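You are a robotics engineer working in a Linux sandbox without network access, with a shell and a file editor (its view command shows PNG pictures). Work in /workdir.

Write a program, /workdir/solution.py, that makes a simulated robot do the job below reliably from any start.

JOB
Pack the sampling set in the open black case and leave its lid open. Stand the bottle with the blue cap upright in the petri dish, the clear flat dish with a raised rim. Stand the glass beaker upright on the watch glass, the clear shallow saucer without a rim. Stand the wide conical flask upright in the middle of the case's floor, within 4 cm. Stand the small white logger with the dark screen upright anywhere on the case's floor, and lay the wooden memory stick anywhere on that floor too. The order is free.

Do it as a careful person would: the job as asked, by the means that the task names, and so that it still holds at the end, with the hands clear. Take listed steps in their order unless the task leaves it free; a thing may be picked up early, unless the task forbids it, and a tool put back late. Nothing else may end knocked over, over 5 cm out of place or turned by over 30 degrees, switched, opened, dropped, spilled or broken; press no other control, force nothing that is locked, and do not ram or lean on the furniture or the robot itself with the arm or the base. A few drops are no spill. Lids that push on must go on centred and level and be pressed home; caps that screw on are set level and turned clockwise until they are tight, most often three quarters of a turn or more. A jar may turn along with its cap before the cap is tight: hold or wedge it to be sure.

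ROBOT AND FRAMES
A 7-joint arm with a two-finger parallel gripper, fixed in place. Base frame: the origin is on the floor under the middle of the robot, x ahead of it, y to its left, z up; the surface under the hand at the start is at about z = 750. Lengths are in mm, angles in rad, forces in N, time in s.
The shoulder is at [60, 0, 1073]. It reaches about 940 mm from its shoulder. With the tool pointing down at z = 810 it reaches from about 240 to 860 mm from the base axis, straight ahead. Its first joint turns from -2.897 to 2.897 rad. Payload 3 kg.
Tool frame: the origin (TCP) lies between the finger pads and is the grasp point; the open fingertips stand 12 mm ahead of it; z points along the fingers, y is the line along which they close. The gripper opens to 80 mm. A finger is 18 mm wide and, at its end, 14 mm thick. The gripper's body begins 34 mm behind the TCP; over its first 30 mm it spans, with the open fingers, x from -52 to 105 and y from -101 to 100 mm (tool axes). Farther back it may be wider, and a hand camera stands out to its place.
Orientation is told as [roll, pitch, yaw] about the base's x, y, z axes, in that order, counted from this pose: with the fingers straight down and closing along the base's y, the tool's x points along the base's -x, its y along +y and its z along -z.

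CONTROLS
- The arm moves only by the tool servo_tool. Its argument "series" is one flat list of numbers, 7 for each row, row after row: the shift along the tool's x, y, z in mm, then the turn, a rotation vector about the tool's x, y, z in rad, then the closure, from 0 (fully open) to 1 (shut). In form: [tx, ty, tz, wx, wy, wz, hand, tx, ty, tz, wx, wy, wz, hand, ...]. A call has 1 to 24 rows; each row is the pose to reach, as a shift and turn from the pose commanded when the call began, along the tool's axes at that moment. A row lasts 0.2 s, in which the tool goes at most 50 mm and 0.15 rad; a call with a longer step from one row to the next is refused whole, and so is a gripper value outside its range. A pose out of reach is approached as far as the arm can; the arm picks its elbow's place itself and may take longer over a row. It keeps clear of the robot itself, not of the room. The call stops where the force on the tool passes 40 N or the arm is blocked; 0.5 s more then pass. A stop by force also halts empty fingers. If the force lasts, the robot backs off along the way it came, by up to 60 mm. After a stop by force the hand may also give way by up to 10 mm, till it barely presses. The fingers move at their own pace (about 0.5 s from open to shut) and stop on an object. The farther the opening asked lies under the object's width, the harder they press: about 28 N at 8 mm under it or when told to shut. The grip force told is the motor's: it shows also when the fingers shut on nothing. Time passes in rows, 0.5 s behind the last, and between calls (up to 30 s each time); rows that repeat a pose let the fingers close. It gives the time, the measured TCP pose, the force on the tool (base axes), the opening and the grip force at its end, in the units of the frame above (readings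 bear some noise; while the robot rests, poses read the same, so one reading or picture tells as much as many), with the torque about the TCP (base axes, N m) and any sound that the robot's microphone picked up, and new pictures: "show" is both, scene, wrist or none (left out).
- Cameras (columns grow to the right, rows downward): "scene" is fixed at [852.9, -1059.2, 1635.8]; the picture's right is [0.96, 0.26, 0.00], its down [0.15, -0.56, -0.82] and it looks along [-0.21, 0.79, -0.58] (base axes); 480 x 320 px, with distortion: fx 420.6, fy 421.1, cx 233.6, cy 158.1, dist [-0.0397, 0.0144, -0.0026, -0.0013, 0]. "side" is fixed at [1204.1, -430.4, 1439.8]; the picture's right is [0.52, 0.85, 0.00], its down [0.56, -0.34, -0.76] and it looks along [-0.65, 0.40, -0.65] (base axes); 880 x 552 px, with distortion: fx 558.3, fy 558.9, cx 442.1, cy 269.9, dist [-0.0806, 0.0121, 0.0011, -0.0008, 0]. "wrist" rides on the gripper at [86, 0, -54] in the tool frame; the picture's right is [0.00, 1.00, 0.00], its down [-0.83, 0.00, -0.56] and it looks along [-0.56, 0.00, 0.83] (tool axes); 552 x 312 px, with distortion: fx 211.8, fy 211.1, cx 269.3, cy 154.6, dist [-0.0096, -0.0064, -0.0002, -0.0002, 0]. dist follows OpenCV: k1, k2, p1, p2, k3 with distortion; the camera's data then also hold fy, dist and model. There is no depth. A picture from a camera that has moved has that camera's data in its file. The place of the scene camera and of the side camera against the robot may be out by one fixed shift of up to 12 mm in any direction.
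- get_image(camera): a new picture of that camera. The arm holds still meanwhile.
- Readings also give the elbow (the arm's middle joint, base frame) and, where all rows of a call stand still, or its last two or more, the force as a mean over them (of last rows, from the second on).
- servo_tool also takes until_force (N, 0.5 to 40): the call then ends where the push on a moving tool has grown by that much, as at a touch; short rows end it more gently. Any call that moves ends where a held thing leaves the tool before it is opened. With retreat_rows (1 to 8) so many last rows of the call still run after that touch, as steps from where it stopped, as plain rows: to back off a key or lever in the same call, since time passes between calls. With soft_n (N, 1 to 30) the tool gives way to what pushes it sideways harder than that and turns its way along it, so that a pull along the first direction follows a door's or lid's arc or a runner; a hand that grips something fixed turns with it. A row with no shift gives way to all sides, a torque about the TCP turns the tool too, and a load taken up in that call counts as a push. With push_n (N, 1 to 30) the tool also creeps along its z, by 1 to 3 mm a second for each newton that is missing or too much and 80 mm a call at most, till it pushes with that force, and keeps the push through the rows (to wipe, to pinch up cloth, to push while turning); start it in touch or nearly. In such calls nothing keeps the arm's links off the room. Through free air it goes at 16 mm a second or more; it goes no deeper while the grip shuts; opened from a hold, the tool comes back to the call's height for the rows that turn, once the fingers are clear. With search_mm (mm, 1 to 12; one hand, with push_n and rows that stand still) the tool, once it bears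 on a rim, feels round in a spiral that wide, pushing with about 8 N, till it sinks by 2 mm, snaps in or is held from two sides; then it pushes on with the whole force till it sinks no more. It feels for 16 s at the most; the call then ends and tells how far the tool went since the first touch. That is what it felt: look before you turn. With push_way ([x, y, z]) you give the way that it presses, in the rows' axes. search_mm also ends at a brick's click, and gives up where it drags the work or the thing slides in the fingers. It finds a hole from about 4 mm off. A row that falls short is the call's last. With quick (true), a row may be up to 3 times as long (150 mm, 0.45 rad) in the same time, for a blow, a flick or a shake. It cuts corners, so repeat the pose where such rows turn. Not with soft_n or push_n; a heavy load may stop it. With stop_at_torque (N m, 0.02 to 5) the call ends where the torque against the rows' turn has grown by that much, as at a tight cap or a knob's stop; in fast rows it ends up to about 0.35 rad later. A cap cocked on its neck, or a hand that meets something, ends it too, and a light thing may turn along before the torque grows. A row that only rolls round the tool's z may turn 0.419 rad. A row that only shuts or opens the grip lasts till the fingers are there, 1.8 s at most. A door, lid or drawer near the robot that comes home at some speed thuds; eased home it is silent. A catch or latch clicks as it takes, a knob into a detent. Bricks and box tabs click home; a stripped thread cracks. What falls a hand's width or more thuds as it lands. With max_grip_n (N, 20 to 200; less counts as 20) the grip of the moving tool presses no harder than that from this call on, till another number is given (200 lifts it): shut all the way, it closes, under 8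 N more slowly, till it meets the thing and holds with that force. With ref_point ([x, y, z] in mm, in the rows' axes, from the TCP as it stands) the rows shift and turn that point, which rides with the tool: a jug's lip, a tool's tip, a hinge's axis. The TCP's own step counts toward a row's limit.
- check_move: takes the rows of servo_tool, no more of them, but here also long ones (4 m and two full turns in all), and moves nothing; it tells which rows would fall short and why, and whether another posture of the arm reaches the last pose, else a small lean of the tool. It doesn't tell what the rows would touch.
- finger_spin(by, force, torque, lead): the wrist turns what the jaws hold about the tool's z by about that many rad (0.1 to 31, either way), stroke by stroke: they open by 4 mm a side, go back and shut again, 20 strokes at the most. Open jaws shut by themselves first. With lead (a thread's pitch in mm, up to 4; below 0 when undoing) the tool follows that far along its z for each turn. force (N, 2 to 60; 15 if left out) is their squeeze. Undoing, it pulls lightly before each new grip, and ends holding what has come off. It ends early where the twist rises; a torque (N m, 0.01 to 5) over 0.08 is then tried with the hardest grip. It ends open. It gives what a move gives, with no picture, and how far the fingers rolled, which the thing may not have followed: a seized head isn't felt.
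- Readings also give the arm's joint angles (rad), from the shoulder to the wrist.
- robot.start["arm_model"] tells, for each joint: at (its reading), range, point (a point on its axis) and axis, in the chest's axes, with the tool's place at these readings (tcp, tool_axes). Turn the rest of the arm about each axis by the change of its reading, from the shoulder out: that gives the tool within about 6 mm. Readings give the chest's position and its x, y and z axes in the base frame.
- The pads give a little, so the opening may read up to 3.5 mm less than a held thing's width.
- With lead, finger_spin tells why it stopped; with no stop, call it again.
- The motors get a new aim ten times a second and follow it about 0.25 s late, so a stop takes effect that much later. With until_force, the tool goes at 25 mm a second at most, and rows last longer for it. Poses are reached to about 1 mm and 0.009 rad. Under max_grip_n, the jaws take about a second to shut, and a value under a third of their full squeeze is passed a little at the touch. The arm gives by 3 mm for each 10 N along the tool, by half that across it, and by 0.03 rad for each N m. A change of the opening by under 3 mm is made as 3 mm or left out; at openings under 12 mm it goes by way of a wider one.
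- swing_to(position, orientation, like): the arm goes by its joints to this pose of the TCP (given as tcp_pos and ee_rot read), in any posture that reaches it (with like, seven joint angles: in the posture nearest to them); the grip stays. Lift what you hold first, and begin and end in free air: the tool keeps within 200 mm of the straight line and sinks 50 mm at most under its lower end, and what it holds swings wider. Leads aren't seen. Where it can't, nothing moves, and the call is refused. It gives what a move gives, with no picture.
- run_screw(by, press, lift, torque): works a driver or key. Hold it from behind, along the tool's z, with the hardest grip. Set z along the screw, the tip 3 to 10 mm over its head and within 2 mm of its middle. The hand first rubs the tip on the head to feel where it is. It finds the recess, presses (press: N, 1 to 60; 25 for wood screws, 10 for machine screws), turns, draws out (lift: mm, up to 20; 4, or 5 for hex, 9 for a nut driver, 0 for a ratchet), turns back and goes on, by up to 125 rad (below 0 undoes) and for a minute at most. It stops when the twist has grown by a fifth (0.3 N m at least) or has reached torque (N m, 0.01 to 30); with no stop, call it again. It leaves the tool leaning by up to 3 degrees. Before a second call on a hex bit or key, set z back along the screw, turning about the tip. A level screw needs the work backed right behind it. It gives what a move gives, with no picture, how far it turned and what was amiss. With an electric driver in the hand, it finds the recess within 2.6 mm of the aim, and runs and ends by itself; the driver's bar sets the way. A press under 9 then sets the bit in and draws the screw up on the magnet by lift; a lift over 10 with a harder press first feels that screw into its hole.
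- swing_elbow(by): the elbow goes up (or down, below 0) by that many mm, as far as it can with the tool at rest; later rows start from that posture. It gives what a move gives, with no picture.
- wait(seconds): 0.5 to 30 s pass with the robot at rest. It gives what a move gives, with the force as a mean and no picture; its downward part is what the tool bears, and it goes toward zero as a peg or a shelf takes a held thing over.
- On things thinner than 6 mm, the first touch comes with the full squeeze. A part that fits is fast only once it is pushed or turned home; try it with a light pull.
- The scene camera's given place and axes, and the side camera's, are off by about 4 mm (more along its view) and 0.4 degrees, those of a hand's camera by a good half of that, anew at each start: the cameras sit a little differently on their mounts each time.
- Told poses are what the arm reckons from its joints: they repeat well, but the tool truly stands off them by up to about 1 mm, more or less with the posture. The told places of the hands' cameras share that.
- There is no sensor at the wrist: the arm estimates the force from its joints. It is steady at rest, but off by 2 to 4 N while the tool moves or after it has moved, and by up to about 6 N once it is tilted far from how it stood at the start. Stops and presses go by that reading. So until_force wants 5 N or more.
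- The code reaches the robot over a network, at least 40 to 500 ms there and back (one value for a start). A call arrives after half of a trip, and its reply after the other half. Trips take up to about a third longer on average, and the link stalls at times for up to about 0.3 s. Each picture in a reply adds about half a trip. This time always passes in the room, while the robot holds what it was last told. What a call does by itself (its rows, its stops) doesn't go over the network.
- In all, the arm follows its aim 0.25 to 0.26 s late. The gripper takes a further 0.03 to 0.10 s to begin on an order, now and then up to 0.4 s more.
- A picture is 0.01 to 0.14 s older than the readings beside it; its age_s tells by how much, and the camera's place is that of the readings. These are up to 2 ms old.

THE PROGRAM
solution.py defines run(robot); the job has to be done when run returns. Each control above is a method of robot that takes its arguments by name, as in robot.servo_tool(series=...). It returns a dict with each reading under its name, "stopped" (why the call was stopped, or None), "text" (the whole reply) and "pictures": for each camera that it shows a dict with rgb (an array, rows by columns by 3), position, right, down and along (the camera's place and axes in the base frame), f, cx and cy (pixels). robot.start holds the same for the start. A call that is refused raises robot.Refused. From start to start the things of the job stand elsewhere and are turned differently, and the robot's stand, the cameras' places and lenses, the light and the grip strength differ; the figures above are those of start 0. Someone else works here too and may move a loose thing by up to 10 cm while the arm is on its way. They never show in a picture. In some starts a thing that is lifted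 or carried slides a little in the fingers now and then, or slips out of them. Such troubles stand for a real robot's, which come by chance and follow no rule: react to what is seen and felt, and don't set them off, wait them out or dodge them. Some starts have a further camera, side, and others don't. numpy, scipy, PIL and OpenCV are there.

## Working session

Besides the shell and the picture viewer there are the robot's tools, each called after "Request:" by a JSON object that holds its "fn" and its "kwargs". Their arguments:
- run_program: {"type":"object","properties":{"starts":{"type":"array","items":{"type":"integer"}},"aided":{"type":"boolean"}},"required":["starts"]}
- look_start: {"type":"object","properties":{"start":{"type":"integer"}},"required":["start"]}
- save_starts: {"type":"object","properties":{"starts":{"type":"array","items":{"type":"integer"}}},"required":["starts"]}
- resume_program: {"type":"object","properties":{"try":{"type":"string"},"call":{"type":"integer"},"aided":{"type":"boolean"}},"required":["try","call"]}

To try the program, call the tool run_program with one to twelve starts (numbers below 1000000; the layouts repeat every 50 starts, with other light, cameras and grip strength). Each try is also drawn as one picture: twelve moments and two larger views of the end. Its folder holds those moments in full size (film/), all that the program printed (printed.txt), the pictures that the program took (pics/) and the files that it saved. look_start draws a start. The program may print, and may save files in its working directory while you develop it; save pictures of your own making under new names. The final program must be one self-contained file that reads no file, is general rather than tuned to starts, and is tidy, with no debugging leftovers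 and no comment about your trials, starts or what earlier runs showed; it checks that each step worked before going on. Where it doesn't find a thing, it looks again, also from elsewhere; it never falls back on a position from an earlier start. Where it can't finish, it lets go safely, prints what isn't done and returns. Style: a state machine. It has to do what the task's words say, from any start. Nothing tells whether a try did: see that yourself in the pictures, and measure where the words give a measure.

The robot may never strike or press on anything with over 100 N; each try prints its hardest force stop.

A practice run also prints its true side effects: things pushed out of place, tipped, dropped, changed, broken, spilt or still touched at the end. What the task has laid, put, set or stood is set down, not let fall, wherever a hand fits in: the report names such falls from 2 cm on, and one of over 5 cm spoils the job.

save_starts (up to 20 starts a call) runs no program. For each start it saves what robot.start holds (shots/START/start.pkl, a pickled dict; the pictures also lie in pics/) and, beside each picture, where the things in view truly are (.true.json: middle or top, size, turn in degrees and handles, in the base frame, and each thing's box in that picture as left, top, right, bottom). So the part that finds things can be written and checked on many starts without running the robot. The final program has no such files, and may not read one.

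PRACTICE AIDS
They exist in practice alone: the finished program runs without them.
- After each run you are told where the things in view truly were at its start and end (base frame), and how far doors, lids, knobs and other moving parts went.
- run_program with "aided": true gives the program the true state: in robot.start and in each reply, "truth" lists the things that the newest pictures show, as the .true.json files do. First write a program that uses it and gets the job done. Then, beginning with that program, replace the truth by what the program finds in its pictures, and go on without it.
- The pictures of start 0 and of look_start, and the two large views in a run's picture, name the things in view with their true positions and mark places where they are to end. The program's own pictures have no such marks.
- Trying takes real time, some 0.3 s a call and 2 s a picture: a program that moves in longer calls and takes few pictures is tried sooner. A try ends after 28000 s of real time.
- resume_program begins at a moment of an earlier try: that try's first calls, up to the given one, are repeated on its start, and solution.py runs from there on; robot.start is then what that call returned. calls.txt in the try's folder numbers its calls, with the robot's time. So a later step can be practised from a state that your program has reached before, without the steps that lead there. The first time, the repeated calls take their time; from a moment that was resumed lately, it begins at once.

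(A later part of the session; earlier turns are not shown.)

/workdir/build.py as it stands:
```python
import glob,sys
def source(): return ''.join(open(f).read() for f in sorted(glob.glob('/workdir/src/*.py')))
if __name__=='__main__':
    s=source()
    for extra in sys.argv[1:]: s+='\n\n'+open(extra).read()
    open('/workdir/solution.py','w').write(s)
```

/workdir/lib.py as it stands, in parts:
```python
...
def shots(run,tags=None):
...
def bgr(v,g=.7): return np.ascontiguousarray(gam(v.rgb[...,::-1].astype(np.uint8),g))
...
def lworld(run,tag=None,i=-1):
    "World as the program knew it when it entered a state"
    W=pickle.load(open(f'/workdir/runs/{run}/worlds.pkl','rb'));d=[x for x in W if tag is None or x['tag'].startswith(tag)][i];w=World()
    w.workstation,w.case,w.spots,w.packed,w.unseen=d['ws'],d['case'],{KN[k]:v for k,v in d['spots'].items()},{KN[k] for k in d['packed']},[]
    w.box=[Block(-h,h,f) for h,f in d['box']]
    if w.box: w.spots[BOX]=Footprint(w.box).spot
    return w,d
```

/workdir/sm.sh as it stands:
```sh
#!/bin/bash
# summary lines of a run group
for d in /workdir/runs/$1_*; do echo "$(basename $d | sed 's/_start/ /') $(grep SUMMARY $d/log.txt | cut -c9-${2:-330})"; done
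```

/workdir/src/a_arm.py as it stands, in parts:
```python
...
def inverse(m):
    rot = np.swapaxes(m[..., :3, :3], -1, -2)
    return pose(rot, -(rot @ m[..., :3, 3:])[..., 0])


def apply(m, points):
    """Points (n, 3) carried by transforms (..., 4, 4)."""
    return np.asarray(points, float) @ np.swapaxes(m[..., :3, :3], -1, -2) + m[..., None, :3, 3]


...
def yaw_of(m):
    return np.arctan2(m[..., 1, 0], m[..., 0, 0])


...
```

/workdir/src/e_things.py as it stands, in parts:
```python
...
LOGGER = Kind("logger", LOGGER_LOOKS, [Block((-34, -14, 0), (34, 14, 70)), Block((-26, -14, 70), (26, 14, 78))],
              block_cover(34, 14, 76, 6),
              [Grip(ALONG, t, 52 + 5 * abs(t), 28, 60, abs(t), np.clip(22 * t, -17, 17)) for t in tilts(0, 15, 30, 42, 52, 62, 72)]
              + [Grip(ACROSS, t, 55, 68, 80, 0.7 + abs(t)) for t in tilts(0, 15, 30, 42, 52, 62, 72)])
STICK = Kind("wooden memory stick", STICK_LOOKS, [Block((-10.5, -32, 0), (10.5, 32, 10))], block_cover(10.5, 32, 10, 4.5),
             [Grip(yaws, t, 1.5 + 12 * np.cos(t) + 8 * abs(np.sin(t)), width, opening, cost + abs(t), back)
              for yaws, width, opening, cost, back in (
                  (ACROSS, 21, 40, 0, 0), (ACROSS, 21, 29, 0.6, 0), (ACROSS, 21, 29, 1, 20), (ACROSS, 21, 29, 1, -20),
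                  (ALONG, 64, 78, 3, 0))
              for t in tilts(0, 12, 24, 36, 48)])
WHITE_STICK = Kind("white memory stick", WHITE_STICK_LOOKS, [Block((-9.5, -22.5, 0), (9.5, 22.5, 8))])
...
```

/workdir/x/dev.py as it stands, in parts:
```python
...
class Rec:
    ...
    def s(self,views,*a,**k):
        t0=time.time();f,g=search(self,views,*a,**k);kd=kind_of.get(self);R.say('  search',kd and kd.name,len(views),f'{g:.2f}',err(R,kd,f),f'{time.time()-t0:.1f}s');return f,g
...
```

Request:
{"fn": "run_program", "kwargs": {"starts": [306,265,266,267,268,269,271,272,273,274,275,276], "aided": true}}

```text
start 306: the program ran to its end; ended at 273 s after 148 calls; force stops 0; side effects: none; picture: runs/026_start306/film.png
truly, at the start (base frame, mm): wooden memory stick middle [643.0, 560.0, 851.0], turned 177.0 degrees; tool case top [709.0, 34.0, 754.0], turned -104.0 degrees; room logger middle [715.0, 566.0, 884.0], turned -151.0 degrees; water bottle middle [470.0, 118.0, 818.0], turned -102.0 degrees; petri dish middle [797.0, 104.0, 761.0], turned -14.0 degrees; lab beaker middle [406.0, 225.0, 797.0], turned 19.0 degrees; watch glass middle [753.0, -70.0, 759.0], turned -14.0 degrees; conical flask middle [365.0, -109.0, 822.0], turned 171.0 degrees; cap middle [470.0, 118.0, 879.0], turned -102.0 degrees; alt key middle [334.0, 373.0, 771.0], slid to -0.0 (shut 0.0, open 3.0); fn key middle [310.0, 372.0, 771.0], slid to -0.0 (shut 0.0, open 3.0); space key middle [405.0, 374.0, 771.0], slid to -0.0 (shut 0.0, open 3.0); ctrl key middle [286.0, 372.0, 771.0], slid to -0.0 (shut 0.0, open 3.0); letter c key middle [364.0, 392.0, 771.0], slid to -0.0 (shut 0.0, open 3.0); letter x key middle [345.0, 392.0, 771.0], slid to -0.0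 (shut 0.0, open 3.0); letter v key middle [383.0, 393.0, 771.0], slid to -0.0 (shut 0.0, open 3.0)
truly, at the end (base frame, mm): wooden memory stick middle [682.0, 123.0, 759.0], turned -164.0 degrees; tool case top [709.0, 34.0, 754.0], turned -104.0 degrees; room logger middle [644.0, -32.0, 792.0], turned 121.0 degrees; water bottle middle [795.0, 101.0, 826.0], turned -102.0 degrees; petri dish middle [797.0, 104.0, 761.0], turned -14.0 degrees; lab beaker middle [751.0, -71.0, 811.0], turned 15.0 degrees; watch glass middle [753.0, -70.0, 759.0], turned -14.0 degrees; conical flask middle [708.0, 25.0, 826.0], turned 112.0 degrees; logger key middle [644.0, -32.0, 831.0], slid to -0.0 (shut 0.0, open 2.0); cap middle [795.0, 101.0, 886.0], turned -102.0 degrees; tool case lid middle [843.0, 0.0, 933.0], turned to 100.0 degrees (shut 0.0, open 100.0); tool case middle [709.0, 34.0, 770.0], turned -104.0 degrees; small black box middle [785.0, 223.0, 815.0], turned -92.0 degrees; black box lid middle [801.0, 222.0, 816.0], turned -91.0 degrees; 10 mm spanner middle [863.0, 46.0, 753.0], turned 79.0 degrees; vial cap middle [900.0, 104.0, 782.0], turned 0.0 degrees
truly, parts that move: alt key slides from 0 (shut) to 3 (open) mm: -0 at the start, -0 to -0 on the way, -0 at the end; fn key slides from 0 (shut) to 3 (open) mm: -0 at the start, -0 to -0 on the way, -0 at the end; space key slides from 0 (shut) to 3 (open) mm: -0 at the start, -0 to -0 on the way, -0 at the end; ctrl key slides from 0 (shut) to 3 (open) mm: -0 at the start, -0 to -0 on the way, -0 at the end; letter c key slides from 0 (shut) to 3 (open) mm: -0 at the start, -0 to -0 on the way, -0 at the end; letter x key slides from 0 (shut) to 3 (open) mm: -0 at the start, -0 to -0 on the way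, -0 at the end; letter v key slides from 0 (shut) to 3 (open) mm: -0 at the start, -0 to -0 on the way, -0 at the end; second alt key slides from 0 (shut) to 3 (open) mm: -0 at the start, -0 to -0 on the way, -0 at the end
All five things are packed.

start 265: the program ran to its end; ended at 293 s after 157 calls; force stops 0; side effects: none; picture: runs/026_start265/film.png
truly, at the start (base frame, mm): wooden memory stick middle [862.0, 131.0, 851.0], turned -50.0 degrees; tool case top [612.0, -275.0, 754.0], turned -179.0 degrees; room logger middle [969.0, 17.0, 884.0], turned 126.0 degrees; water bottle middle [376.0, -109.0, 818.0], turned -2.0 degrees; petri dish middle [704.0, -342.0, 761.0], turned -89.0 degrees; lab beaker middle [478.0, 40.0, 797.0], turned -127.0 degrees; watch glass middle [524.0, -345.0, 759.0], turned -89.0 degrees; conical flask middle [345.0, -373.0, 822.0], turned 34.0 degrees; cap middle [376.0, -109.0, 879.0], turned -2.0 degrees; tool case lid middle [615.0, -414.0, 933.0], turned to 100.0 degrees (shut 0.0, open 100.0)
truly, at the end (base frame, mm): wooden memory stick middle [692.0, -226.0, 759.0], turned 16.0 degrees; tool case top [612.0, -275.0, 754.0], turned -179.0 degrees; room logger middle [515.0, -230.0, 792.0], turned -89.0 degrees; water bottle middle [703.0, -343.0, 826.0], turned 178.0 degrees; petri dish middle [704.0, -342.0, 761.0], turned -89.0 degrees; lab beaker middle [522.0, -347.0, 811.0], turned 44.0 degrees; watch glass middle [524.0, -345.0, 759.0], turned -89.0 degrees; conical flask middle [610.0, -270.0, 826.0], turned 20.0 degrees; cap middle [703.0, -343.0, 886.0], turned 178.0 degrees; logger key middle [515.0, -230.0, 831.0], slid to -0.0 (shut 0.0, open 2.0); tool case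 lid middle [615.0, -414.0, 933.0], turned to 100.0 degrees (shut 0.0, open 100.0); tool case middle [612.0, -276.0, 770.0], turned -179.0 degrees; right key middle [773.0, -24.0, 771.0], slid to -0.0 (shut 0.0, open 3.0); down key middle [759.0, -11.0, 771.0], slid to -0.0 (shut 0.0, open 3.0); pad zero key middle [799.0, -49.0, 771.0], slid to -0.0 (shut 0.0, open 3.0); left key middle [745.0, 2.0, 771.0], slid to -0.0 (shut 0.0, open 3.0)
truly, parts that move: tool case lid turns from 0 (shut) to 100 (open) degrees: 100 at the start, 100 to 100 on the way, 100 at the end; space key slides from 0 (shut) to 3 (open) mm: -0 at the start, -0 to -0 on the way, -0 at the end; second alt key slides from 0 (shut) to 3 (open) mm: -0 at the start, -0 to -0 on the way, -0 at the end; sys key slides from 0 (shut) to 3 (open) mm: -0 at the start, -0 to -0 on the way, -0 at the end; menu key slides from 0 (shut) to 3 (open) mm: -0 at the start, -0 to -0 on the way, -0 at the end; alt key slides from 0 (shut) to 3 (open) mm: -0 at the start, -0 to -0 on the way, -0 at the end; right key slides from 0 (shut) to 3 (open) mm: -0 at the start, -0 to -0 on the way, -0 at the end; down key slides from 0 (shut) to 3 (open) mm: -0 at the start, -0 to -0 on the way, -0 at the end
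All five things are packed.

start 266: the program ran to its end; ended at 331 s after 152 calls; force stops 0; side effects: none; picture: runs/026_start266/film.png
truly, at the start (base frame, mm): wooden memory stick middle [785.0, 152.0, 851.0], turned -96.0 degrees; tool case top [567.0, -221.0, 754.0], turned -41.0 degrees; room logger middle [899.0, 62.0, 884.0], turned -135.0 degrees; water bottle middle [273.0, -235.0, 818.0], turned -147.0 degrees; petri dish middle [544.0, -110.0, 761.0], turned 49.0 degrees; lab beaker middle [464.0, 6.0, 797.0], turned -92.0 degrees; watch glass middle [680.0, -228.0, 759.0], turned 49.0 degrees; conical flask middle [385.0, -484.0, 822.0], turned 12.0 degrees; tool case lid middle [658.0, -116.0, 933.0], turned to 100.0 degrees (shut 0.0, open 100.0); cap middle [273.0, -235.0, 879.0], turned -147.0 degrees; space key middle [587.0, 84.0, 771.0], slid to -0.0 (shut 0.0, open 3.0); alt key middle [535.0, 133.0, 771.0], slid to -0.0 (shut 0.0, open 3.0); fn key middle [518.0, 150.0, 771.0], slid to -0.0 (shut 0.0, open 3.0); letter v key middle [584.0, 113.0, 771.0], slid to -0.0 (shut 0.0, open 3.0); second alt key middle [638.0, 35.0, 771.0], slid to -0.0 (shut 0.0, open 3.0); letter b key middle [598.0, 100.0, 771.0], slid to -0.0 (shut 0.0, open 3.0)
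truly, at the end (base frame, mm): wooden memory stick middle [586.0, -322.0, 759.0], turned -146.0 degrees; tool case top [567.0, -221.0, 754.0], turned -41.0 degrees; room logger middle [476.0, -204.0, 792.0], turned -86.0 degrees; water bottle middle [543.0, -111.0, 826.0], turned 157.0 degrees; petri dish middle [544.0, -110.0, 761.0], turned 49.0 degrees; lab beaker middle [681.0, -227.0, 811.0], turned -117.0 degrees; watch glass middle [680.0, -229.0, 759.0], turned 49.0 degrees; conical flask middle [566.0, -221.0, 826.0], turned 31.0 degrees; logger key middle [476.0, -204.0, 831.0], slid to -0.0 (shut 0.0, open 2.0); cap middle [543.0, -111.0, 886.0], turned 157.0 degrees; tool case lid middle [658.0, -116.0, 933.0], turned to 100.0 degrees (shut 0.0, open 100.0); tool case middle [567.0, -221.0, 770.0], turned -41.0 degrees; small black box middle [703.0, -323.0, 796.0], turned -132.0 degrees; black box lid middle [711.0, -330.0, 802.0], turned -132.0 degrees; vial cap middle [745.0, -457.0, 782.0], turned -45.0 degrees; vial cap middle [776.0, -426.0, 782.0], turned -45.0 degrees
truly, parts that move: tool case lid turns from 0 (shut) to 100 (open) degrees: 100 at the start, 100 to 100 on the way, 100 at the end; space key slides from 0 (shut) to 3 (open) mm: -0 at the start, -0 to -0 on the way, -0 at the end; alt key slides from 0 (shut) to 3 (open) mm: -0 at the start, -0 to -0 on the way, -0 at the end; fn key slides from 0 (shut) to 3 (open) mm: -0 at the start, -0 to -0 on the way, -0 at the end; letter v key slides from 0 (shut) to 3 (open) mm: -0 at the start, -0 to -0 on the way, -0 at the end; second alt key slides from 0 (shut) to 3 (open) mm: -0 at the start, -0 to -0 on the way, -0 at the end; letter b key slides from 0 (shut) to 3 (open) mm: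 -0 at the start, -0 to -0 on the way, -0 at the end; sys key slides from 0 (shut) to 3 (open) mm: -0 at the start, -0 to -0 on the way, -0 at the end
All five things are packed.

start 267: the program ran to its end; ended at 371 s after 211 calls; force stops 0; side effects: none; picture: runs/026_start267/film.png
truly, at the start (base frame, mm): wooden memory stick middle [413.0, 623.0, 851.0], turned -128.0 degrees; tool case top [641.0, 150.0, 754.0], turned 91.0 degrees; room logger middle [664.0, 620.0, 884.0], turned -174.0 degrees; water bottle middle [414.0, 76.0, 818.0], turned 29.0 degrees; petri dish middle [575.0, 58.0, 761.0], turned -179.0 degrees; lab beaker middle [350.0, 250.0, 797.0], turned -162.0 degrees; watch glass middle [571.0, 238.0, 759.0], turned -179.0 degrees; conical flask middle [490.0, -211.0, 822.0], turned -141.0 degrees; tool case lid middle [503.0, 147.0, 933.0], turned to 100.0 degrees (shut 0.0, open 100.0); cap middle [414.0, 76.0, 879.0], turned 29.0 degrees; space key middle [355.0, 424.0, 771.0], slid to -0.0 (shut 0.0, open 3.0); second alt key middle [426.0, 426.0, 771.0], slid to -0.0 (shut 0.0, open 3.0); letter n key middle [371.0, 444.0, 771.0], slid to -0.0 (shut 0.0, open 3.0); letter b key middle [352.0, 443.0, 771.0], slid to -0.0 (shut 0.0, open 3.0); letter m key middle [390.0, 444.0, 771.0], slid to -0.0 (shut 0.0, open 3.0); letter v key middle [333.0, 443.0, 771.0], slid to -0.0 (shut 0.0, open 3.0)
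truly, at the end (base frame, mm): wooden memory stick middle [691.0, 70.0, 759.0], turned -149.0 degrees; tool case top [641.0, 150.0, 754.0], turned 91.0 degrees; room logger middle [660.0, 53.0, 792.0], turned -59.0 degrees; water bottle middle [578.0, 59.0, 826.0], turned -135.0 degrees; petri dish middle [575.0, 58.0, 761.0], turned -179.0 degrees; lab beaker middle [570.0, 239.0, 811.0], turned -46.0 degrees; watch glass middle [571.0, 238.0, 759.0], turned -179.0 degrees; conical flask middle [624.0, 151.0, 826.0], turned 122.0 degrees; cap middle [578.0, 59.0, 886.0], turned -135.0 degrees; logger key middle [660.0, 53.0, 831.0], slid to -0.0 (shut 0.0, open 2.0); black box lid middle [709.0, 215.0, 789.0], turned -86.0 degrees; tool case lid middle [503.0, 147.0, 933.0], turned to 100.0 degrees (shut 0.0, open 100.0); small black box middle [708.0, 216.0, 777.0], turned -86.0 degrees; vial cap middle [850.0, 154.0, 782.0], turned 0.0 degrees; vial cap middle [850.0, 197.0, 782.0], turned 0.0 degrees; tool case middle [641.0, 150.0, 770.0], turned 91.0 degrees
truly, parts that move: tool case lid turns from 0 (shut) to 100 (open) degrees: 100 at the start, 100 to 100 on the way, 100 at the end; space key slides from 0 (shut) to 3 (open) mm: -0 at the start, -0 to -0 on the way, -0 at the end; second alt key slides from 0 (shut) to 3 (open) mm: -0 at the start, -0 to -0 on the way, -0 at the end; letter n key slides from 0 (shut) to 3 (open) mm: -0 at the start, -0 to -0 on the way, -0 at the end; letter b key slides from 0 (shut) to 3 (open) mm: -0 at the start, -0 to -0 on the way, -0 at the end; letter m key slides from 0 (shut) to 3 (open) mm: -0 at the start, -0 to -0 on the way, -0 at the end; letter v key slides from 0 (shut) to 3 (open) mm: -0 at the start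, -0 to -0 on the way, -0 at the end; chromatograph standby key slides from 0 (shut) to 2 (open) mm: -0 at the start, -0 to -0 on the way, -0 at the end
All five things are packed.

start 268: the program ran to its end; ended at 449 s after 265 calls; force stops 0; side effects: beaker tipped; picture: runs/026_start268/film.png
truly, at the start (base frame, mm): wooden memory stick middle [407.0, 619.0, 851.0], turned -177.0 degrees; tool case top [648.0, 205.0, 754.0], turned 1.0 degrees; room logger middle [663.0, 672.0, 884.0], turned -12.0 degrees; water bottle middle [399.0, 34.0, 818.0], turned 3.0 degrees; petri dish middle [556.0, 271.0, 761.0], turned 91.0 degrees; lab beaker middle [379.0, 207.0, 797.0], turned 62.0 degrees; watch glass middle [740.0, 274.0, 760.0], turned 87.0 degrees; conical flask middle [559.0, -189.0, 822.0], turned -132.0 degrees; cap middle [399.0, 34.0, 879.0], turned 3.0 degrees; tool case lid middle [644.0, 343.0, 933.0], turned to 100.0 degrees (shut 0.0, open 100.0); space key middle [355.0, 424.0, 771.0], slid to -0.0 (shut 0.0, open 3.0); second alt key middle [426.0, 426.0, 771.0], slid to -0.0 (shut 0.0, open 3.0); tool case middle [648.0, 205.0, 770.0], turned 1.0 degrees; sys key middle [450.0, 426.0, 771.0], slid to -0.0 (shut 0.0, open 3.0); menu key middle [474.0, 427.0, 771.0], slid to -0.0 (shut 0.0, open 3.0); alt key middle [284.0, 423.0, 771.0], slid to -0.0 (shut 0.0, open 3.0)
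truly, at the end (base frame, mm): wooden memory stick middle [583.0, 145.0, 759.0], turned 47.0 degrees; tool case top [648.0, 205.0, 754.0], turned 1.0 degrees; room logger middle [667.0, 127.0, 792.0], turned -28.0 degrees; water bottle middle [558.0, 268.0, 826.0], turned -56.0 degrees; petri dish middle [556.0, 271.0, 761.0], turned 91.0 degrees; lab beaker middle [277.0, 258.0, 784.0], turned 21.0 degrees; watch glass middle [745.0, 283.0, 759.0], turned 104.0 degrees; conical flask middle [651.0, 213.0, 826.0], turned -101.0 degrees; lot tag middle [520.0, 712.0, 856.0], turned -12.0 degrees; white memory stick middle [425.0, 668.0, 850.0], turned 20.0 degrees; monitor screen middle [536.0, 787.0, 1110.0], turned to -0.1 degrees (shut 0.0, open 14.0); monitor middle [540.0, 775.0, 946.0], turned 0.0 degrees; tag string middle [535.0, 800.0, 860.0]; desktop computer middle [527.0, 728.0, 798.0], turned 1.0 degrees; function twelve key middle [498.0, 534.0, 771.0], slid to -0.0 (shut 0.0, open 3.0); function eleven key middle [479.0, 533.0, 771.0], slid to -0.0 (shut 0.0, open 3.0)
truly, parts that move: tool case lid turns from 0 (shut) to 100 (open) degrees: 100 at the start, 100 to 100 on the way, 100 at the end; space key slides from 0 (shut) to 3 (open) mm: -0 at the start, -0 to -0 on the way, -0 at the end; second alt key slides from 0 (shut) to 3 (open) mm: -0 at the start, -0 to -0 on the way, -0 at the end; sys key slides from 0 (shut) to 3 (open) mm: -0 at the start, -0 to -0 on the way, -0 at the end; menu key slides from 0 (shut) to 3 (open) mm: -0 at the start, -0 to -0 on the way, -0 at the end; alt key slides from 0 (shut) to 3 (open) mm: -0 at the start, -0 to -0 on the way, -0 at the end; second ctrl key slides from 0 (shut) to 3 (open) mm: -0 at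 the start, -0 to -0 on the way, -0 at the end; logger key slides from 0 (shut) to 2 (open) mm: -0 at the start, -0 to -0 on the way, -0 at the end
Not done: beaker

start 269: the program ran to its end; ended at 252 s after 141 calls; force stops 0; side effects: none; picture: runs/026_start269/film.png
truly, at the start (base frame, mm): wooden memory stick middle [802.0, 209.0, 851.0], turned -23.0 degrees; tool case top [547.0, -379.0, 754.0], turned 45.0 degrees; room logger middle [962.0, 54.0, 884.0], turned 142.0 degrees; water bottle middle [446.0, -78.0, 818.0], turned 136.0 degrees; petri dish middle [436.0, -395.0, 761.0], turned 135.0 degrees; lab beaker middle [542.0, -41.0, 797.0], turned -34.0 degrees; watch glass middle [563.0, -267.0, 759.0], turned 135.0 degrees; conical flask middle [306.0, -462.0, 822.0], turned 60.0 degrees; tool case lid middle [450.0, -281.0, 933.0], turned to 100.0 degrees (shut 0.0, open 100.0); cap middle [446.0, -78.0, 879.0], turned 136.0 degrees; 10 mm spanner middle [399.0, -303.0, 753.0], turned -125.0 degrees; tool case middle [547.0, -379.0, 770.0], turned 45.0 degrees
truly, at the end (base frame, mm): wooden memory stick middle [536.0, -481.0, 759.0], turned -30.0 degrees; tool case top [547.0, -379.0, 754.0], turned 45.0 degrees; room logger middle [638.0, -358.0, 792.0], turned -120.0 degrees; water bottle middle [436.0, -396.0, 826.0], turned 61.0 degrees; petri dish middle [436.0, -395.0, 761.0], turned 135.0 degrees; lab beaker middle [563.0, -265.0, 811.0], turned -94.0 degrees; watch glass middle [563.0, -267.0, 759.0], turned 135.0 degrees; conical flask middle [548.0, -380.0, 826.0], turned 90.0 degrees; logger key middle [638.0, -358.0, 831.0], slid to -0.0 (shut 0.0, open 2.0); cap middle [436.0, -396.0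, 886.0], turned 61.0 degrees; tool case lid middle [450.0, -281.0, 933.0], turned to 100.0 degrees (shut 0.0, open 100.0); tool case middle [547.0, -379.0, 770.0], turned 45.0 degrees; black box lid middle [775.0, -308.0, 815.0], turned -136.0 degrees; vial cap middle [781.0, -421.0, 782.0], turned -45.0 degrees; small black box middle [763.0, -295.0, 813.0], turned -138.0 degrees; sample vial middle [781.0, -421.0, 768.0], turned -45.0 degrees
truly, parts that move: tool case lid turns from 0 (shut) to 100 (open) degrees: 100 at the start, 100 to 100 on the way, 100 at the end; second alt key slides from 0 (shut) to 3 (open) mm: -0 at the start, -0 to -0 on the way, -0 at the end; space key slides from 0 (shut) to 3 (open) mm: -0 at the start, -0 to -0 on the way, -0 at the end; sys key slides from 0 (shut) to 3 (open) mm: -0 at the start, -0 to -0 on the way, -0 at the end; letter m key slides from 0 (shut) to 3 (open) mm: -0 at the start, -0 to -0 on the way, -0 at the end; menu key slides from 0 (shut) to 3 (open) mm: -0 at the start, -0 to -0 on the way, -0 at the end; comma key slides from 0 (shut) to 3 (open) mm: -0 at the start, -0 to -0 on the way, -0 at the end; alt key slides from 0 (shut) to 3 (open) mm: -0 at the start, -0 to -0 on the way, -0 at the end
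All five things are packed.

start 271: the program ran to its end; ended at 294 s after 144 calls; force stops 0; side effects: none; picture: runs/026_start271/film.png
truly, at the start (base frame, mm): wooden memory stick middle [749.0, 275.0, 851.0], turned 162.0 degrees; tool case top [589.0, -255.0, 754.0], turned 138.0 degrees; room logger middle [912.0, 106.0, 884.0], turned 35.0 degrees; water bottle middle [367.0, -144.0, 818.0], turned 64.0 degrees; petri dish middle [611.0, -366.0, 761.0], turned -132.0 degrees; lab beaker middle [478.0, -31.0, 797.0], turned 35.0 degrees; watch glass middle [477.0, -246.0, 759.0], turned -132.0 degrees; conical flask middle [339.0, -349.0, 822.0], turned -134.0 degrees; ctrl key middle [501.0, 237.0, 771.0], slid to -0.0 (shut 0.0, open 3.0); fn key middle [518.0, 221.0, 771.0], slid to -0.0 (shut 0.0, open 3.0); alt key middle [535.0, 204.0, 771.0], slid to -0.0 (shut 0.0, open 3.0); shift key middle [514.0, 251.0, 771.0], slid to -0.0 (shut 0.0, open 3.0); backslash key middle [529.0, 236.0, 771.0], slid to -0.0 (shut 0.0, open 3.0); letter z key middle [543.0, 223.0, 771.0], slid to -0.0 (shut 0.0, open 3.0); letter x key middle [557.0, 210.0, 771.0], slid to -0.0 (shut 0.0, open 3.0); caps key middle [530.0, 261.0, 771.0], slid to -0.0 (shut 0.0, open 3.0)
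truly, at the end (base frame, mm): wooden memory stick middle [583.0, -167.0, 759.0], turned 78.0 degrees; room logger middle [527.0, -180.0, 792.0], turned 138.0 degrees; water bottle middle [608.0, -369.0, 826.0], turned 52.0 degrees; petri dish middle [611.0, -366.0, 761.0], turned -132.0 degrees; lab beaker middle [477.0, -248.0, 811.0], turned 108.0 degrees; watch glass middle [477.0, -246.0, 759.0], turned -132.0 degrees; conical flask middle [589.0, -257.0, 826.0], turned 40.0 degrees; logger key middle [527.0, -180.0, 831.0], slid to -0.0 (shut 0.0, open 2.0); small black box middle [700.0, -279.0, 815.0], turned -134.0 degrees; black box lid middle [714.0, -293.0, 817.0], turned -134.0 degrees; cap middle [608.0, -369.0, 886.0], turned 52.0 degrees; tool case lid middle [497.0, -358.0, 933.0], turned to 100.0 degrees (shut 0.0, open 100.0); tool case middle [589.0, -255.0, 770.0], turned 138.0 degrees; pad zero key middle [763.0, -14.0, 771.0], slid to -0.0 (shut 0.0, open 3.0); right key middle [737.0, 11.0, 771.0], slid to -0.0 (shut 0.0, open 3.0); pad dot key middle [784.0, -34.0, 771.0], slid to -0.0 (shut 0.0, open 3.0)
truly, parts that move: ctrl key slides from 0 (shut) to 3 (open) mm: -0 at the start, -0 to -0 on the way, -0 at the end; fn key slides from 0 (shut) to 3 (open) mm: -0 at the start, -0 to -0 on the way, -0 at the end; alt key slides from 0 (shut) to 3 (open) mm: -0 at the start, -0 to -0 on the way, -0 at the end; shift key slides from 0 (shut) to 3 (open) mm: -0 at the start, -0 to -0 on the way, -0 at the end; backslash key slides from 0 (shut) to 3 (open) mm: -0 at the start, -0 to -0 on the way, -0 at the end; letter z key slides from 0 (shut) to 3 (open) mm: -0 at the start, -0 to -0 on the way, -0 at the end; letter x key slides from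 0 (shut) to 3 (open) mm: -0 at the start, -0 to -0 on the way, -0 at the end; caps key slides from 0 (shut) to 3 (open) mm: -0 at the start, -0 to -0 on the way, -0 at the end
All five things are packed.

start 272: the program ran to its end; ended at 260 s after 143 calls; force stops 0; side effects: none; picture: runs/026_start272/film.png
truly, at the start (base frame, mm): wooden memory stick middle [443.0, 564.0, 851.0], turned 137.0 degrees; tool case top [705.0, 63.0, 754.0], turned 168.0 degrees; room logger middle [713.0, 622.0, 884.0], turned -12.0 degrees; water bottle middle [475.0, -6.0, 818.0], turned -51.0 degrees; petri dish middle [778.0, -23.0, 761.0], turned -102.0 degrees; lab beaker middle [362.0, 204.0, 797.0], turned 152.0 degrees; watch glass middle [603.0, 16.0, 759.0], turned -102.0 degrees; conical flask middle [371.0, -131.0, 822.0], turned -28.0 degrees; cap middle [475.0, -6.0, 879.0], turned -51.0 degrees; tool case lid middle [676.0, -72.0, 933.0], turned to 100.0 degrees (shut 0.0, open 100.0); tool case middle [705.0, 63.0, 770.0], turned 168.0 degrees; small black box middle [783.0, 134.0, 821.0], turned -86.0 degrees; 10 mm spanner middle [721.0, -103.0, 753.0], turned -5.0 degrees
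truly, at the end (base frame, mm): wooden memory stick middle [638.0, 126.0, 759.0], turned 108.0 degrees; tool case top [705.0, 63.0, 754.0], turned 168.0 degrees; room logger middle [632.0, 176.0, 792.0], turned 168.0 degrees; water bottle middle [778.0, -23.0, 826.0], turned -94.0 degrees; petri dish middle [778.0, -23.0, 761.0], turned -102.0 degrees; lab beaker middle [603.0, 17.0, 811.0], turned -130.0 degrees; watch glass middle [603.0, 16.0, 759.0], turned -102.0 degrees; conical flask middle [705.0, 62.0, 826.0], turned 94.0 degrees; logger key middle [632.0, 176.0, 831.0], slid to -0.0 (shut 0.0, open 2.0); small black box middle [783.0, 133.0, 821.0], turned -86.0 degrees; black box lid middle [799.0, 133.0, 824.0], turned -86.0 degrees; cap middle [778.0, -23.0, 886.0], turned -94.0 degrees; tool case lid middle [676.0, -72.0, 933.0], turned to 100.0 degrees (shut 0.0, open 100.0); tool case middle [705.0, 63.0, 770.0], turned 168.0 degrees; vial cap middle [900.0, 147.0, 782.0], turned 0.0 degrees; vial cap middle [900.0, 104.0, 782.0], turned 0.0 degrees
truly, parts that move: tool case lid turns from 0 (shut) to 100 (open) degrees: 100 at the start, 100 to 100 on the way, 100 at the end; second alt key slides from 0 (shut) to 3 (open) mm: -0 at the start, -0 to -0 on the way, -0 at the end; sys key slides from 0 (shut) to 3 (open) mm: -0 at the start, -0 to -0 on the way, -0 at the end; space key slides from 0 (shut) to 3 (open) mm: -0 at the start, -0 to -0 on the way, -0 at the end; menu key slides from 0 (shut) to 3 (open) mm: -0 at the start, -0 to -0 on the way, -0 at the end; comma key slides from 0 (shut) to 3 (open) mm: -0 at the start, -0 to -0 on the way, -0 at the end; letter m key slides from 0 (shut) to 3 (open) mm: -0 at the start, -0 to -0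 on the way, -0 at the end; dot key slides from 0 (shut) to 3 (open) mm: -0 at the start, -0 to -0 on the way, -0 at the end
All five things are packed.

start 273: the program ran to its end; ended at 263 s after 134 calls; force stops 0; side effects: none; picture: runs/026_start273/film.png
truly, at the start (base frame, mm): wooden memory stick middle [346.0, 650.0, 851.0], turned 137.0 degrees; tool case top [550.0, 220.0, 754.0], turned -90.0 degrees; room logger middle [613.0, 722.0, 884.0], turned -12.0 degrees; water bottle middle [299.0, 219.0, 818.0], turned 58.0 degrees; petri dish middle [618.0, 310.0, 761.0], turned 0.0 degrees; lab beaker middle [257.0, 324.0, 797.0], turned -13.0 degrees; watch glass middle [618.0, 130.0, 759.0], turned 0.0 degrees; conical flask middle [401.0, -44.0, 822.0], turned -89.0 degrees; cap middle [299.0, 219.0, 879.0], turned 58.0 degrees; tool case lid middle [688.0, 220.0, 933.0], turned to 100.0 degrees (shut 0.0, open 100.0); tool case middle [550.0, 220.0, 770.0], turned -90.0 degrees; small black box middle [702.0, 268.0, 792.0], turned -90.0 degrees
truly, at the end (base frame, mm): wooden memory stick middle [502.0, 300.0, 759.0], turned 105.0 degrees; tool case top [550.0, 220.0, 754.0], turned -90.0 degrees; room logger middle [518.0, 124.0, 792.0], turned 0.0 degrees; water bottle middle [617.0, 308.0, 826.0], turned -137.0 degrees; petri dish middle [618.0, 310.0, 761.0], turned 0.0 degrees; lab beaker middle [620.0, 130.0, 811.0], turned -164.0 degrees; watch glass middle [618.0, 130.0, 759.0], turned 0.0 degrees; conical flask middle [543.0, 218.0, 826.0], turned -59.0 degrees; cap middle [617.0, 308.0, 886.0], turned -137.0 degrees; logger key middle [518.0, 124.0, 831.0], slid to -0.0 (shut 0.0, open 2.0);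 tool case lid middle [688.0, 220.0, 933.0], turned to 100.0 degrees (shut 0.0, open 100.0); tool case middle [550.0, 220.0, 770.0], turned -90.0 degrees; small black box middle [702.0, 268.0, 792.0], turned -90.0 degrees; second ctrl key middle [448.0, 478.0, 771.0], slid to -0.0 (shut 0.0, open 3.0); left key middle [476.0, 478.0, 771.0], slid to -0.0 (shut 0.0, open 3.0); menu key middle [424.0, 477.0, 771.0], slid to -0.0 (shut 0.0, open 3.0)
truly, parts that move: tool case lid turns from 0 (shut) to 100 (open) degrees: 100 at the start, 100 to 100 on the way, 100 at the end; second alt key slides from 0 (shut) to 3 (open) mm: -0 at the start, -0 to -0 on the way, -0 at the end; space key slides from 0 (shut) to 3 (open) mm: -0 at the start, -0 to -0 on the way, -0 at the end; sys key slides from 0 (shut) to 3 (open) mm: -0 at the start, -0 to -0 on the way, -0 at the end; menu key slides from 0 (shut) to 3 (open) mm: -0 at the start, -0 to -0 on the way, -0 at the end; second ctrl key slides from 0 (shut) to 3 (open) mm: -0 at the start, -0 to -0 on the way, -0 at the end; logger key slides from 0 (shut) to 2 (open) mm: -0 at the start, -0 to -0 on the way, -0 at the end; monitor screen turns from 0 (shut) to 14 (open) degrees: -0 at the start, -0.1 to -0 on the way, -0.1 at the end
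All five things are packed.

start 274: the program ran to its end; ended at 215 s after 118 calls; force stops 0; side effects: none; picture: runs/026_start274/film.png
truly, at the start (base frame, mm): wooden memory stick middle [695.0, -385.0, 851.0], turned -164.0 degrees; tool case top [270.0, -550.0, 754.0], turned -180.0 degrees; room logger middle [739.0, -605.0, 884.0], turned -82.0 degrees; water bottle middle [185.0, -266.0, 818.0], turned -3.0 degrees; petri dish middle [360.0, -618.0, 761.0], turned -90.0 degrees; lab beaker middle [214.0, -367.0, 797.0], turned -97.0 degrees; watch glass middle [180.0, -618.0, 759.0], turned -90.0 degrees; conical flask middle [60.0, -550.0, 822.0], turned 72.0 degrees; tool case lid middle [270.0, -688.0, 933.0], turned to 100.0 degrees (shut 0.0, open 100.0); cap middle [185.0, -266.0, 879.0], turned -3.0 degrees; 10 mm spanner middle [324.0, -690.0, 842.0], turned 2.0 degrees; tool case middle [270.0, -550.0, 770.0], turned -180.0 degrees
truly, at the end (base frame, mm): wooden memory stick middle [728.0, -475.0, 851.0], turned -166.0 degrees; tool case top [270.0, -550.0, 754.0], turned -180.0 degrees; room logger middle [350.0, -486.0, 792.0], turned -180.0 degrees; water bottle middle [359.0, -617.0, 826.0], turned 148.0 degrees; petri dish middle [360.0, -618.0, 761.0], turned -90.0 degrees; lab beaker middle [180.0, -620.0, 811.0], turned 108.0 degrees; watch glass middle [180.0, -618.0, 759.0], turned -90.0 degrees; conical flask middle [270.0, -550.0, 826.0], turned 132.0 degrees; logger key middle [350.0, -486.0, 831.0], slid to -0.0 (shut 0.0, open 2.0); cap middle [359.0, -617.0, 886.0], turned 148.0 degrees; tool case lid middle [270.0, -688.0, 933.0], turned to 100.0 degrees (shut 0.0, open 100.0); tool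 case middle [270.0, -550.0, 770.0], turned -180.0 degrees; 10 mm spanner middle [324.0, -691.0, 842.0], turned 2.0 degrees; small black box middle [318.0, -702.0, 792.0], turned -180.0 degrees; black box lid middle [318.0, -714.0, 793.0], turned -180.0 degrees; second ctrl key middle [527.0, -448.0, 771.0], slid to -0.0 (shut 0.0, open 3.0)
truly, parts that move: tool case lid turns from 0 (shut) to 100 (open) degrees: 100 at the start, 100 to 100 on the way, 100 at the end; second alt key slides from 0 (shut) to 3 (open) mm: -0 at the start, -0 to -0 on the way, -0 at the end; space key slides from 0 (shut) to 3 (open) mm: -0 at the start, -0 to -0 on the way, -0 at the end; sys key slides from 0 (shut) to 3 (open) mm: -0 at the start, -0 to -0 on the way, -0 at the end; menu key slides from 0 (shut) to 3 (open) mm: -0 at the start, -0 to -0 on the way, -0 at the end; letter m key slides from 0 (shut) to 3 (open) mm: -0 at the start, -0 to -0 on the way, -0 at the end; right key slides from 0 (shut) to 3 (open) mm: -0 at the start, -0 to -0 on the way, -0 at the end; pad zero key slides from 0 (shut) to 3 (open) mm: -0 at the start, -0 to -0 on the way, -0 at the end
Not done: wooden memory stick

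start 275: the program ran to its end; ended at 270 s after 140 calls; force stops 0; side effects: none; picture: runs/026_start275/film.png
truly, at the start (base frame, mm): wooden memory stick middle [466.0, 599.0, 851.0], turned 86.0 degrees; tool case top [691.0, 148.0, 754.0], turned 93.0 degrees; room logger middle [663.0, 672.0, 884.0], turned -12.0 degrees; water bottle middle [447.0, 133.0, 818.0], turned -143.0 degrees; petri dish middle [627.0, 55.0, 761.0], turned -177.0 degrees; lab beaker middle [363.0, 250.0, 797.0], turned -106.0 degrees; watch glass middle [619.0, 235.0, 759.0], turned -177.0 degrees; conical flask middle [542.0, -148.0, 822.0], turned 126.0 degrees; tool case lid middle [553.0, 141.0, 933.0], turned to 100.0 degrees (shut 0.0, open 100.0); cap middle [447.0, 133.0, 879.0], turned -143.0 degrees; 10 mm spanner middle [535.0, 89.0, 753.0], turned -78.0 degrees; tool case middle [691.0, 148.0, 770.0], turned 93.0 degrees; small black box middle [744.0, 210.0, 813.0], turned -87.0 degrees; black box lid middle [760.0, 211.0, 815.0], turned -87.0 degrees; sys key middle [450.0, 426.0, 771.0], slid to -0.0 (shut 0.0, open 3.0); second alt key middle [426.0, 426.0, 771.0], slid to -0.0 (shut 0.0, open 3.0)
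truly, at the end (base frame, mm): wooden memory stick middle [711.0, 68.0, 759.0], turned 3.0 degrees; tool case top [691.0, 148.0, 754.0], turned 93.0 degrees; room logger middle [761.0, 40.0, 792.0], turned 2.0 degrees; water bottle middle [630.0, 53.0, 826.0], turned 54.0 degrees; petri dish middle [628.0, 55.0, 761.0], turned -177.0 degrees; lab beaker middle [621.0, 235.0, 811.0], turned 152.0 degrees; watch glass middle [619.0, 235.0, 759.0], turned -177.0 degrees; conical flask middle [670.0, 148.0, 826.0], turned -172.0 degrees; tool case lid middle [553.0, 141.0, 933.0], turned to 100.0 degrees (shut 0.0, open 100.0); cap middle [630.0, 53.0, 886.0], turned 54.0 degrees; small black box middle [744.0, 209.0, 813.0], turned -87.0 degrees; black box lid middle [760.0, 210.0, 815.0], turned -87.0 degrees; logger key middle [761.0, 40.0, 831.0], slid to -0.0 (shut 0.0, open 2.0); tool case middle [691.0, 148.0, 770.0], turned 93.0 degrees; vial cap middle [850.0, 197.0, 782.0], turned 0.0 degrees; vial cap middle [850.0, 154.0, 782.0], turned 0.0 degrees
truly, parts that move: tool case lid turns from 0 (shut) to 100 (open) degrees: 100 at the start, 100 to 100 on the way, 100 at the end; sys key slides from 0 (shut) to 3 (open) mm: -0 at the start, -0 to -0 on the way, -0 at the end; second alt key slides from 0 (shut) to 3 (open) mm: -0 at the start, -0 to -0 on the way, -0 at the end; space key slides from 0 (shut) to 3 (open) mm: -0 at the start, -0 to -0 on the way, -0 at the end; chromatograph standby key slides from 0 (shut) to 2 (open) mm: -0 at the start, -0 to -0 on the way, -0 at the end; alt key slides from 0 (shut) to 3 (open) mm: -0 at the start, -0 to -0 on the way, -0 at the end; monitor screen turns from 0 (shut) to 14 (open) degrees: -0 at the start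, -0.1 to -0 on the way, -0.1 at the end; prt key slides from 0 (shut) to 3 (open) mm: -0 at the start, -0 to -0 on the way, -0 at the end
All five things are packed.

start 276: the program ran to its end; ended at 294 s after 160 calls; force stops 0; side effects: none; picture: runs/026_start276/film.png
truly, at the start (base frame, mm): wooden memory stick middle [707.0, 166.0, 851.0], turned -8.0 degrees; tool case top [579.0, -339.0, 754.0], turned -33.0 degrees; room logger middle [913.0, -37.0, 884.0], turned -108.0 degrees; water bottle middle [279.0, -319.0, 818.0], turned 66.0 degrees; petri dish middle [541.0, -232.0, 761.0], turned 57.0 degrees; lab beaker middle [419.0, -60.0, 797.0], turned -173.0 degrees; watch glass middle [691.0, -331.0, 760.0], turned 57.0 degrees; conical flask middle [376.0, -527.0, 822.0], turned -159.0 degrees; cap middle [279.0, -319.0, 879.0], turned 66.0 degrees; tool case lid middle [655.0, -223.0, 933.0], turned to 100.0 degrees (shut 0.0, open 100.0)
truly, at the end (base frame, mm): wooden memory stick middle [477.0, -348.0, 759.0], turned -168.0 degrees; tool case top [579.0, -339.0, 754.0], turned -33.0 degrees; room logger middle [527.0, -419.0, 792.0], turned -33.0 degrees; water bottle middle [539.0, -234.0, 826.0], turned 47.0 degrees; petri dish middle [541.0, -232.0, 761.0], turned 57.0 degrees; lab beaker middle [699.0, -331.0, 811.0], turned -18.0 degrees; watch glass middle [700.0, -331.0, 759.0], turned 59.0 degrees; conical flask middle [551.0, -339.0, 826.0], turned -162.0 degrees; logger key middle [527.0, -419.0, 831.0], slid to -0.0 (shut 0.0, open 2.0); cap middle [539.0, -234.0, 886.0], turned 47.0 degrees; small black box middle [620.0, -366.0, 796.0], turned -103.0 degrees; tool case lid middle [655.0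, -223.0, 933.0], turned to 100.0 degrees (shut 0.0, open 100.0); black box lid middle [636.0, -369.0, 798.0], turned -103.0 degrees; tool case middle [579.0, -339.0, 770.0], turned -33.0 degrees; vial cap middle [710.0, -492.0, 782.0], turned -45.0 degrees; sample vial middle [710.0, -492.0, 768.0], turned -45.0 degrees
truly, parts that move: tool case lid turns from 0 (shut) to 100 (open) degrees: 100 at the start, 100 to 100 on the way, 100 at the end; second alt key slides from 0 (shut) to 3 (open) mm: -0 at the start, -0 to -0 on the way, -0 at the end; space key slides from 0 (shut) to 3 (open) mm: -0 at the start, -0 to -0 on the way, -0 at the end; sys key slides from 0 (shut) to 3 (open) mm: -0 at the start, -0 to -0 on the way, -0 at the end; menu key slides from 0 (shut) to 3 (open) mm: -0 at the start, -0 to -0 on the way, -0 at the end; letter m key slides from 0 (shut) to 3 (open) mm: -0 at the start, -0 to -0 on the way, -0 at the end; comma key slides from 0 (shut) to 3 (open) mm: -0 at the start, -0 to -0 on the way, -0 at the end; left key slides from 0 (shut) to 3 (open) mm: -0 at the start, -0 to -0 on the way, -0 at the end
All five things are packed.
```

```bash
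cd /workdir; ./sm.sh 026 420
```

```text
026 265 woo log bea3 bot1 fla5 580s calls158 slide@try_hold bottle [ -0.5   0.9 -18.3] true[ -2.    2.9 -19. ]; release bottle; relocate bottle
026 266 woo log bea2 bot1 fla1 691s calls153 moved lab beaker 62 t0 @approach beaker; moved lab beaker 11 t0 @approach beaker; relocate beaker
026 267 woo log bea1 bot3 fla17 718s calls212 push_box box; slide@aim stick [-0.  0.  0.] true[ 0.7 -0.9 -8. ]; slide@try_hold bottle [  0.2  -0.1 -16.3] true[  0.2  -1.7 -17. ]; release bottle; relocate bottle; stop@hoist flask:stopped in row 6: the held thing left the tool; the commande; recover flask; relocate flask
026 268 woo log bea469!BAD(z737,t88) bot4 fla9 832s calls266 moved watch glass 2 t0 @grasp box; shift box; moved watch glass 8 t0 @shift box; release box; relocate box; slide@aim stick [ 0. -0. -0.] true[ -0.9  -0.3 -12. ]; slide@set_down stick [ 0. -0. -0.] true[-1.1  0.7 -9. ]; retry stick; slide@aim stick [  4.3  -2.3 -11.6] true[ -0.9  -0.3 -10. ]; retry stick; slide@aim stick [ 0. -0. -0.] true[-3.9  3.7  2. ]; 
026 269 woo log bea2 bot1 fla1 534s calls142 
026 271 woo log bea2 bot4 fla2 593s calls145 moved conical flask 60 t0 @approach flask; moved conical flask 15 t0 @approach flask; relocate flask
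026 272 woo log bea1 bot0 fla1 611s calls144 
026 273 woo log bea2 bot2 fla7 560s calls135 slide@aim stick [ 0.  0. -0.] true[-0.7  1.3 -5. ]
026 274 woo!BAD(z846,t0) log bea2 bot1 fla0 539s calls119 moved wooden memory stick 53 t0 @approach stick; moved wooden memory stick 14 t0 @approach stick; relocate stick; moved wooden memory stick 28 t0 @relocate stick; noplan wooden; start_over stick
026 275 woo log bea2 bot3 fla21 580s calls141 
026 276 woo log bea1 bot3 fla28 669s calls161 moved watch glass 1 t0 @grasp box; shift box; moved watch glass 8 t0 @shift box; release box; relocate box; slide@aim stick [-0.  0. -0.] true[ 0.5  0.4 -8. ]
026 306 woo log bea2 bot4 fla9 569s calls149 slide@try_hold logger [ -2.7  -1.5 -10.9] true[ -2.9  -0.3 -12. ]; release logger; relocate logger; moved black box lid 7 t90 @set_down bottle; moved small black box 7 t88 @set_down bottle
```

```bash
cd /workdir && grep SUMMARY runs/026_start268/log.txt | cut -c300-1200; grep -n "beaker" runs/026_start268/log.txt | head -30 | cut -c1-200; awk '/^grasp beaker/{f=1} f{print; n++} n>22{exit}' runs/026_start268/log.txt | cut -c1-220
```

```text
@aim stick [  4.3  -2.3 -11.6] true[ -0.9  -0.3 -10. ]; retry stick; slide@aim stick [ 0. -0. -0.] true[-3.9  3.7  2. ]; stop@hoist beaker:stopped in row 9: the held thing left the tool; the commande; recover beaker; moved lab beaker 40 t89 @recover beaker; relocate beaker; moved lab beaker 15 t88 @relocate beaker; search beaker; start_over beaker; search beaker
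9:  search beaker 2 0.76 e[0.6 0.4] z0 0.6s
173:examine beaker
178:  confirm beaker True 0.57 shift 0.8 single e[0.9 1.2] z0 now e[0.8 1. ] z0 spout 118
180:choose beaker
181:  plan beaker w69 tilt-15 n2 2s
182:approach beaker
186:  confirm beaker True 0.48 shift 1.2 single e[0.9 2.2] z0 now e[0.6 1.7] z0 spout -2
189:  shows beaker True 0.38 shift 0.4
190:grasp beaker
195:try_hold beaker
198:hoist beaker
200:recover beaker
202:  MOVED lab beaker [325. 285. 786.] [290. 266. 784.] 89
203:relocate beaker
205:  MOVED lab beaker [290. 266. 784.] [277. 258. 784.] 88
210:  search beaker 2 0.33 e[124.3 115.9] z37 0.2s
213:  search beaker 3 0.25 e[156.9 113.1] z37 0.4s
216:  search beaker 3 0.24 e[183.3 119.1] z37 0.3s
219:  search beaker 3 0.26 e[ 20.9 111.2] z37 0.3s
222:  search beaker 3 0.26 e[183.3 118.2] z37 0.3s
225:  search beaker 3 0.26 e[ 72.2 115. ] z37 0.3s
226:choose beaker
227:search beaker
232:  search beaker 2 0.41 e[ 542.6 -109.6] z13 0.3s
235:  search beaker 3 0.31 e[ 544.6 -108.7] z13 0.5s
238:  search beaker 3 0.32 e[580.1 -69. ] z13 0.6s
241:  search beaker 3 0.36 e[ 585.5 -100.2] z13 0.4s
244:  search beaker 3 0.32 e[580.5 -67.4] z13 0.5s
249:  search beaker 2 0.49 e[236.8  -5.6] z21 0.3s
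252:  search beaker 3 0.17 e[ -26.6 -124.2] z13 0.4s
grasp beaker
    104 servo 200 [379.4, 208.9, 826.5] [1.3, -0.5, 0.9] 79.9 0.0  
    105 servo 201 [379.2, 208.9, 826.1] [1.3, -0.4, 0.9] 68.4 42.6  
    106 servo 203 [379.2, 208.9, 826.1] [1.3, -0.5, 0.8] 68.8 21.5  
    107 servo 204 [379.6, 208.9, 850.8] [1.5, -1.3, -2.8] 68.8 21.3  
try_hold beaker
    108 pic [380.0, 207.0, 822.0] [775.0, 870.0] 62.0 0
  slide [0. 0. 0.] true [ 0.4 -1.7  0. ] 0
hoist beaker
    109 servo 207 [379.1, 208.5, 915.4] [0.5, -0.3, -0.3] 65.5 0.1 stopped in row 9: the held thing left the tool; the commanded pose is now the measured one 
recover beaker
    110 servo 208 [379.0, 208.5, 915.2] [0.2, -0.4, -0.6] 79.9 0.0  
  MOVED lab beaker [325. 285. 786.] [290. 266. 784.] 89
relocate beaker
    111 swing 211 [360.3, 260.5, 1016.1] [1.4, -1.1, -0.3] 79.9 0.0  
  MOVED lab beaker [290. 266. 784.] [277. 258. 784.] 88
    112 swing 214 [353.0, 238.4, 975.8] [1.6, -0.7, 0.2] 79.9 0.1  
    113 pic [277.0, 258.0, 784.0] [737.0, 830.0] 21.0 88
    114 swing 216 [388.6, 171.1, 976.1] [0.4, -0.3, -0.1] 79.9 0.1  
    115 pic [277.0, 258.0, 784.0] [737.0, 830.0] 21.0 88
  search beaker 2 0.33 e[124.3 115.9] z37 0.2s
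    116 swing 219 [426.5, 195.2, 985.8] [1.5, -0.1, -0.9] 79.9 0.0  
    117 pic [277.0, 258.0, 784.0] [737.0, 830.0] 21.0 88
```

```bash
cd /workdir && python dbg.py 026_start274 "choose stick" stick 0 | cut -c1-400; python - <<'E'
from lib import *
w,d=lworld('026_start274','choose stick',0)
for k in (STICK,LOGGER,WHITE_STICK):
    if k in w.spots: print(k.name,apply(inverse(w.workstation),[w.spots[k][:3]]),np.degrees(w.spots[k][3]-yaw_of(w.workstation)))
print(w.workstation[:3,3],np.degrees(yaw_of(w.workstation)))
S=shots('026_start274');ims=[bgr(s['view']) for s in S if s['tag'].startswith('relocate')][:2]
cv2.imwrite('v/a.png',cv2.resize(np.hstack(ims),None,fx=1.5,fy=1.5))
E
```

```text
{'bottle': array([ 185.19, -264.67,  750.  ,    0.  ]), 'beaker': array([ 214.09, -368.34,  750.  ,    0.  ]), 'flask': array([  59.34, -549.52,  750.  ,    0.  ]), 'logger': array([ 738.52, -606.05,  846.  ,   -1.43]), 'wooden memory stick': array([ 728.36, -474.49,  846.  ,   -2.91]), 'white memory stick': array([ 768.95, -374.12,  846.  ,   -1.22]), 'watch glass': array([ 178.79, -618.46,  754.
w64/78 t24: hand 1 post 0
wooden memory stick [[165.5   46.88  96.  ]] -76.48619465554995
logger [[297.04  57.38  96.  ]] 8.161738942502792
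white memory stick [[65.03 87.22 96.  ]] 20.29676025767855
[ 681.9  -308.87  750.  ] -90.14599538683376
```

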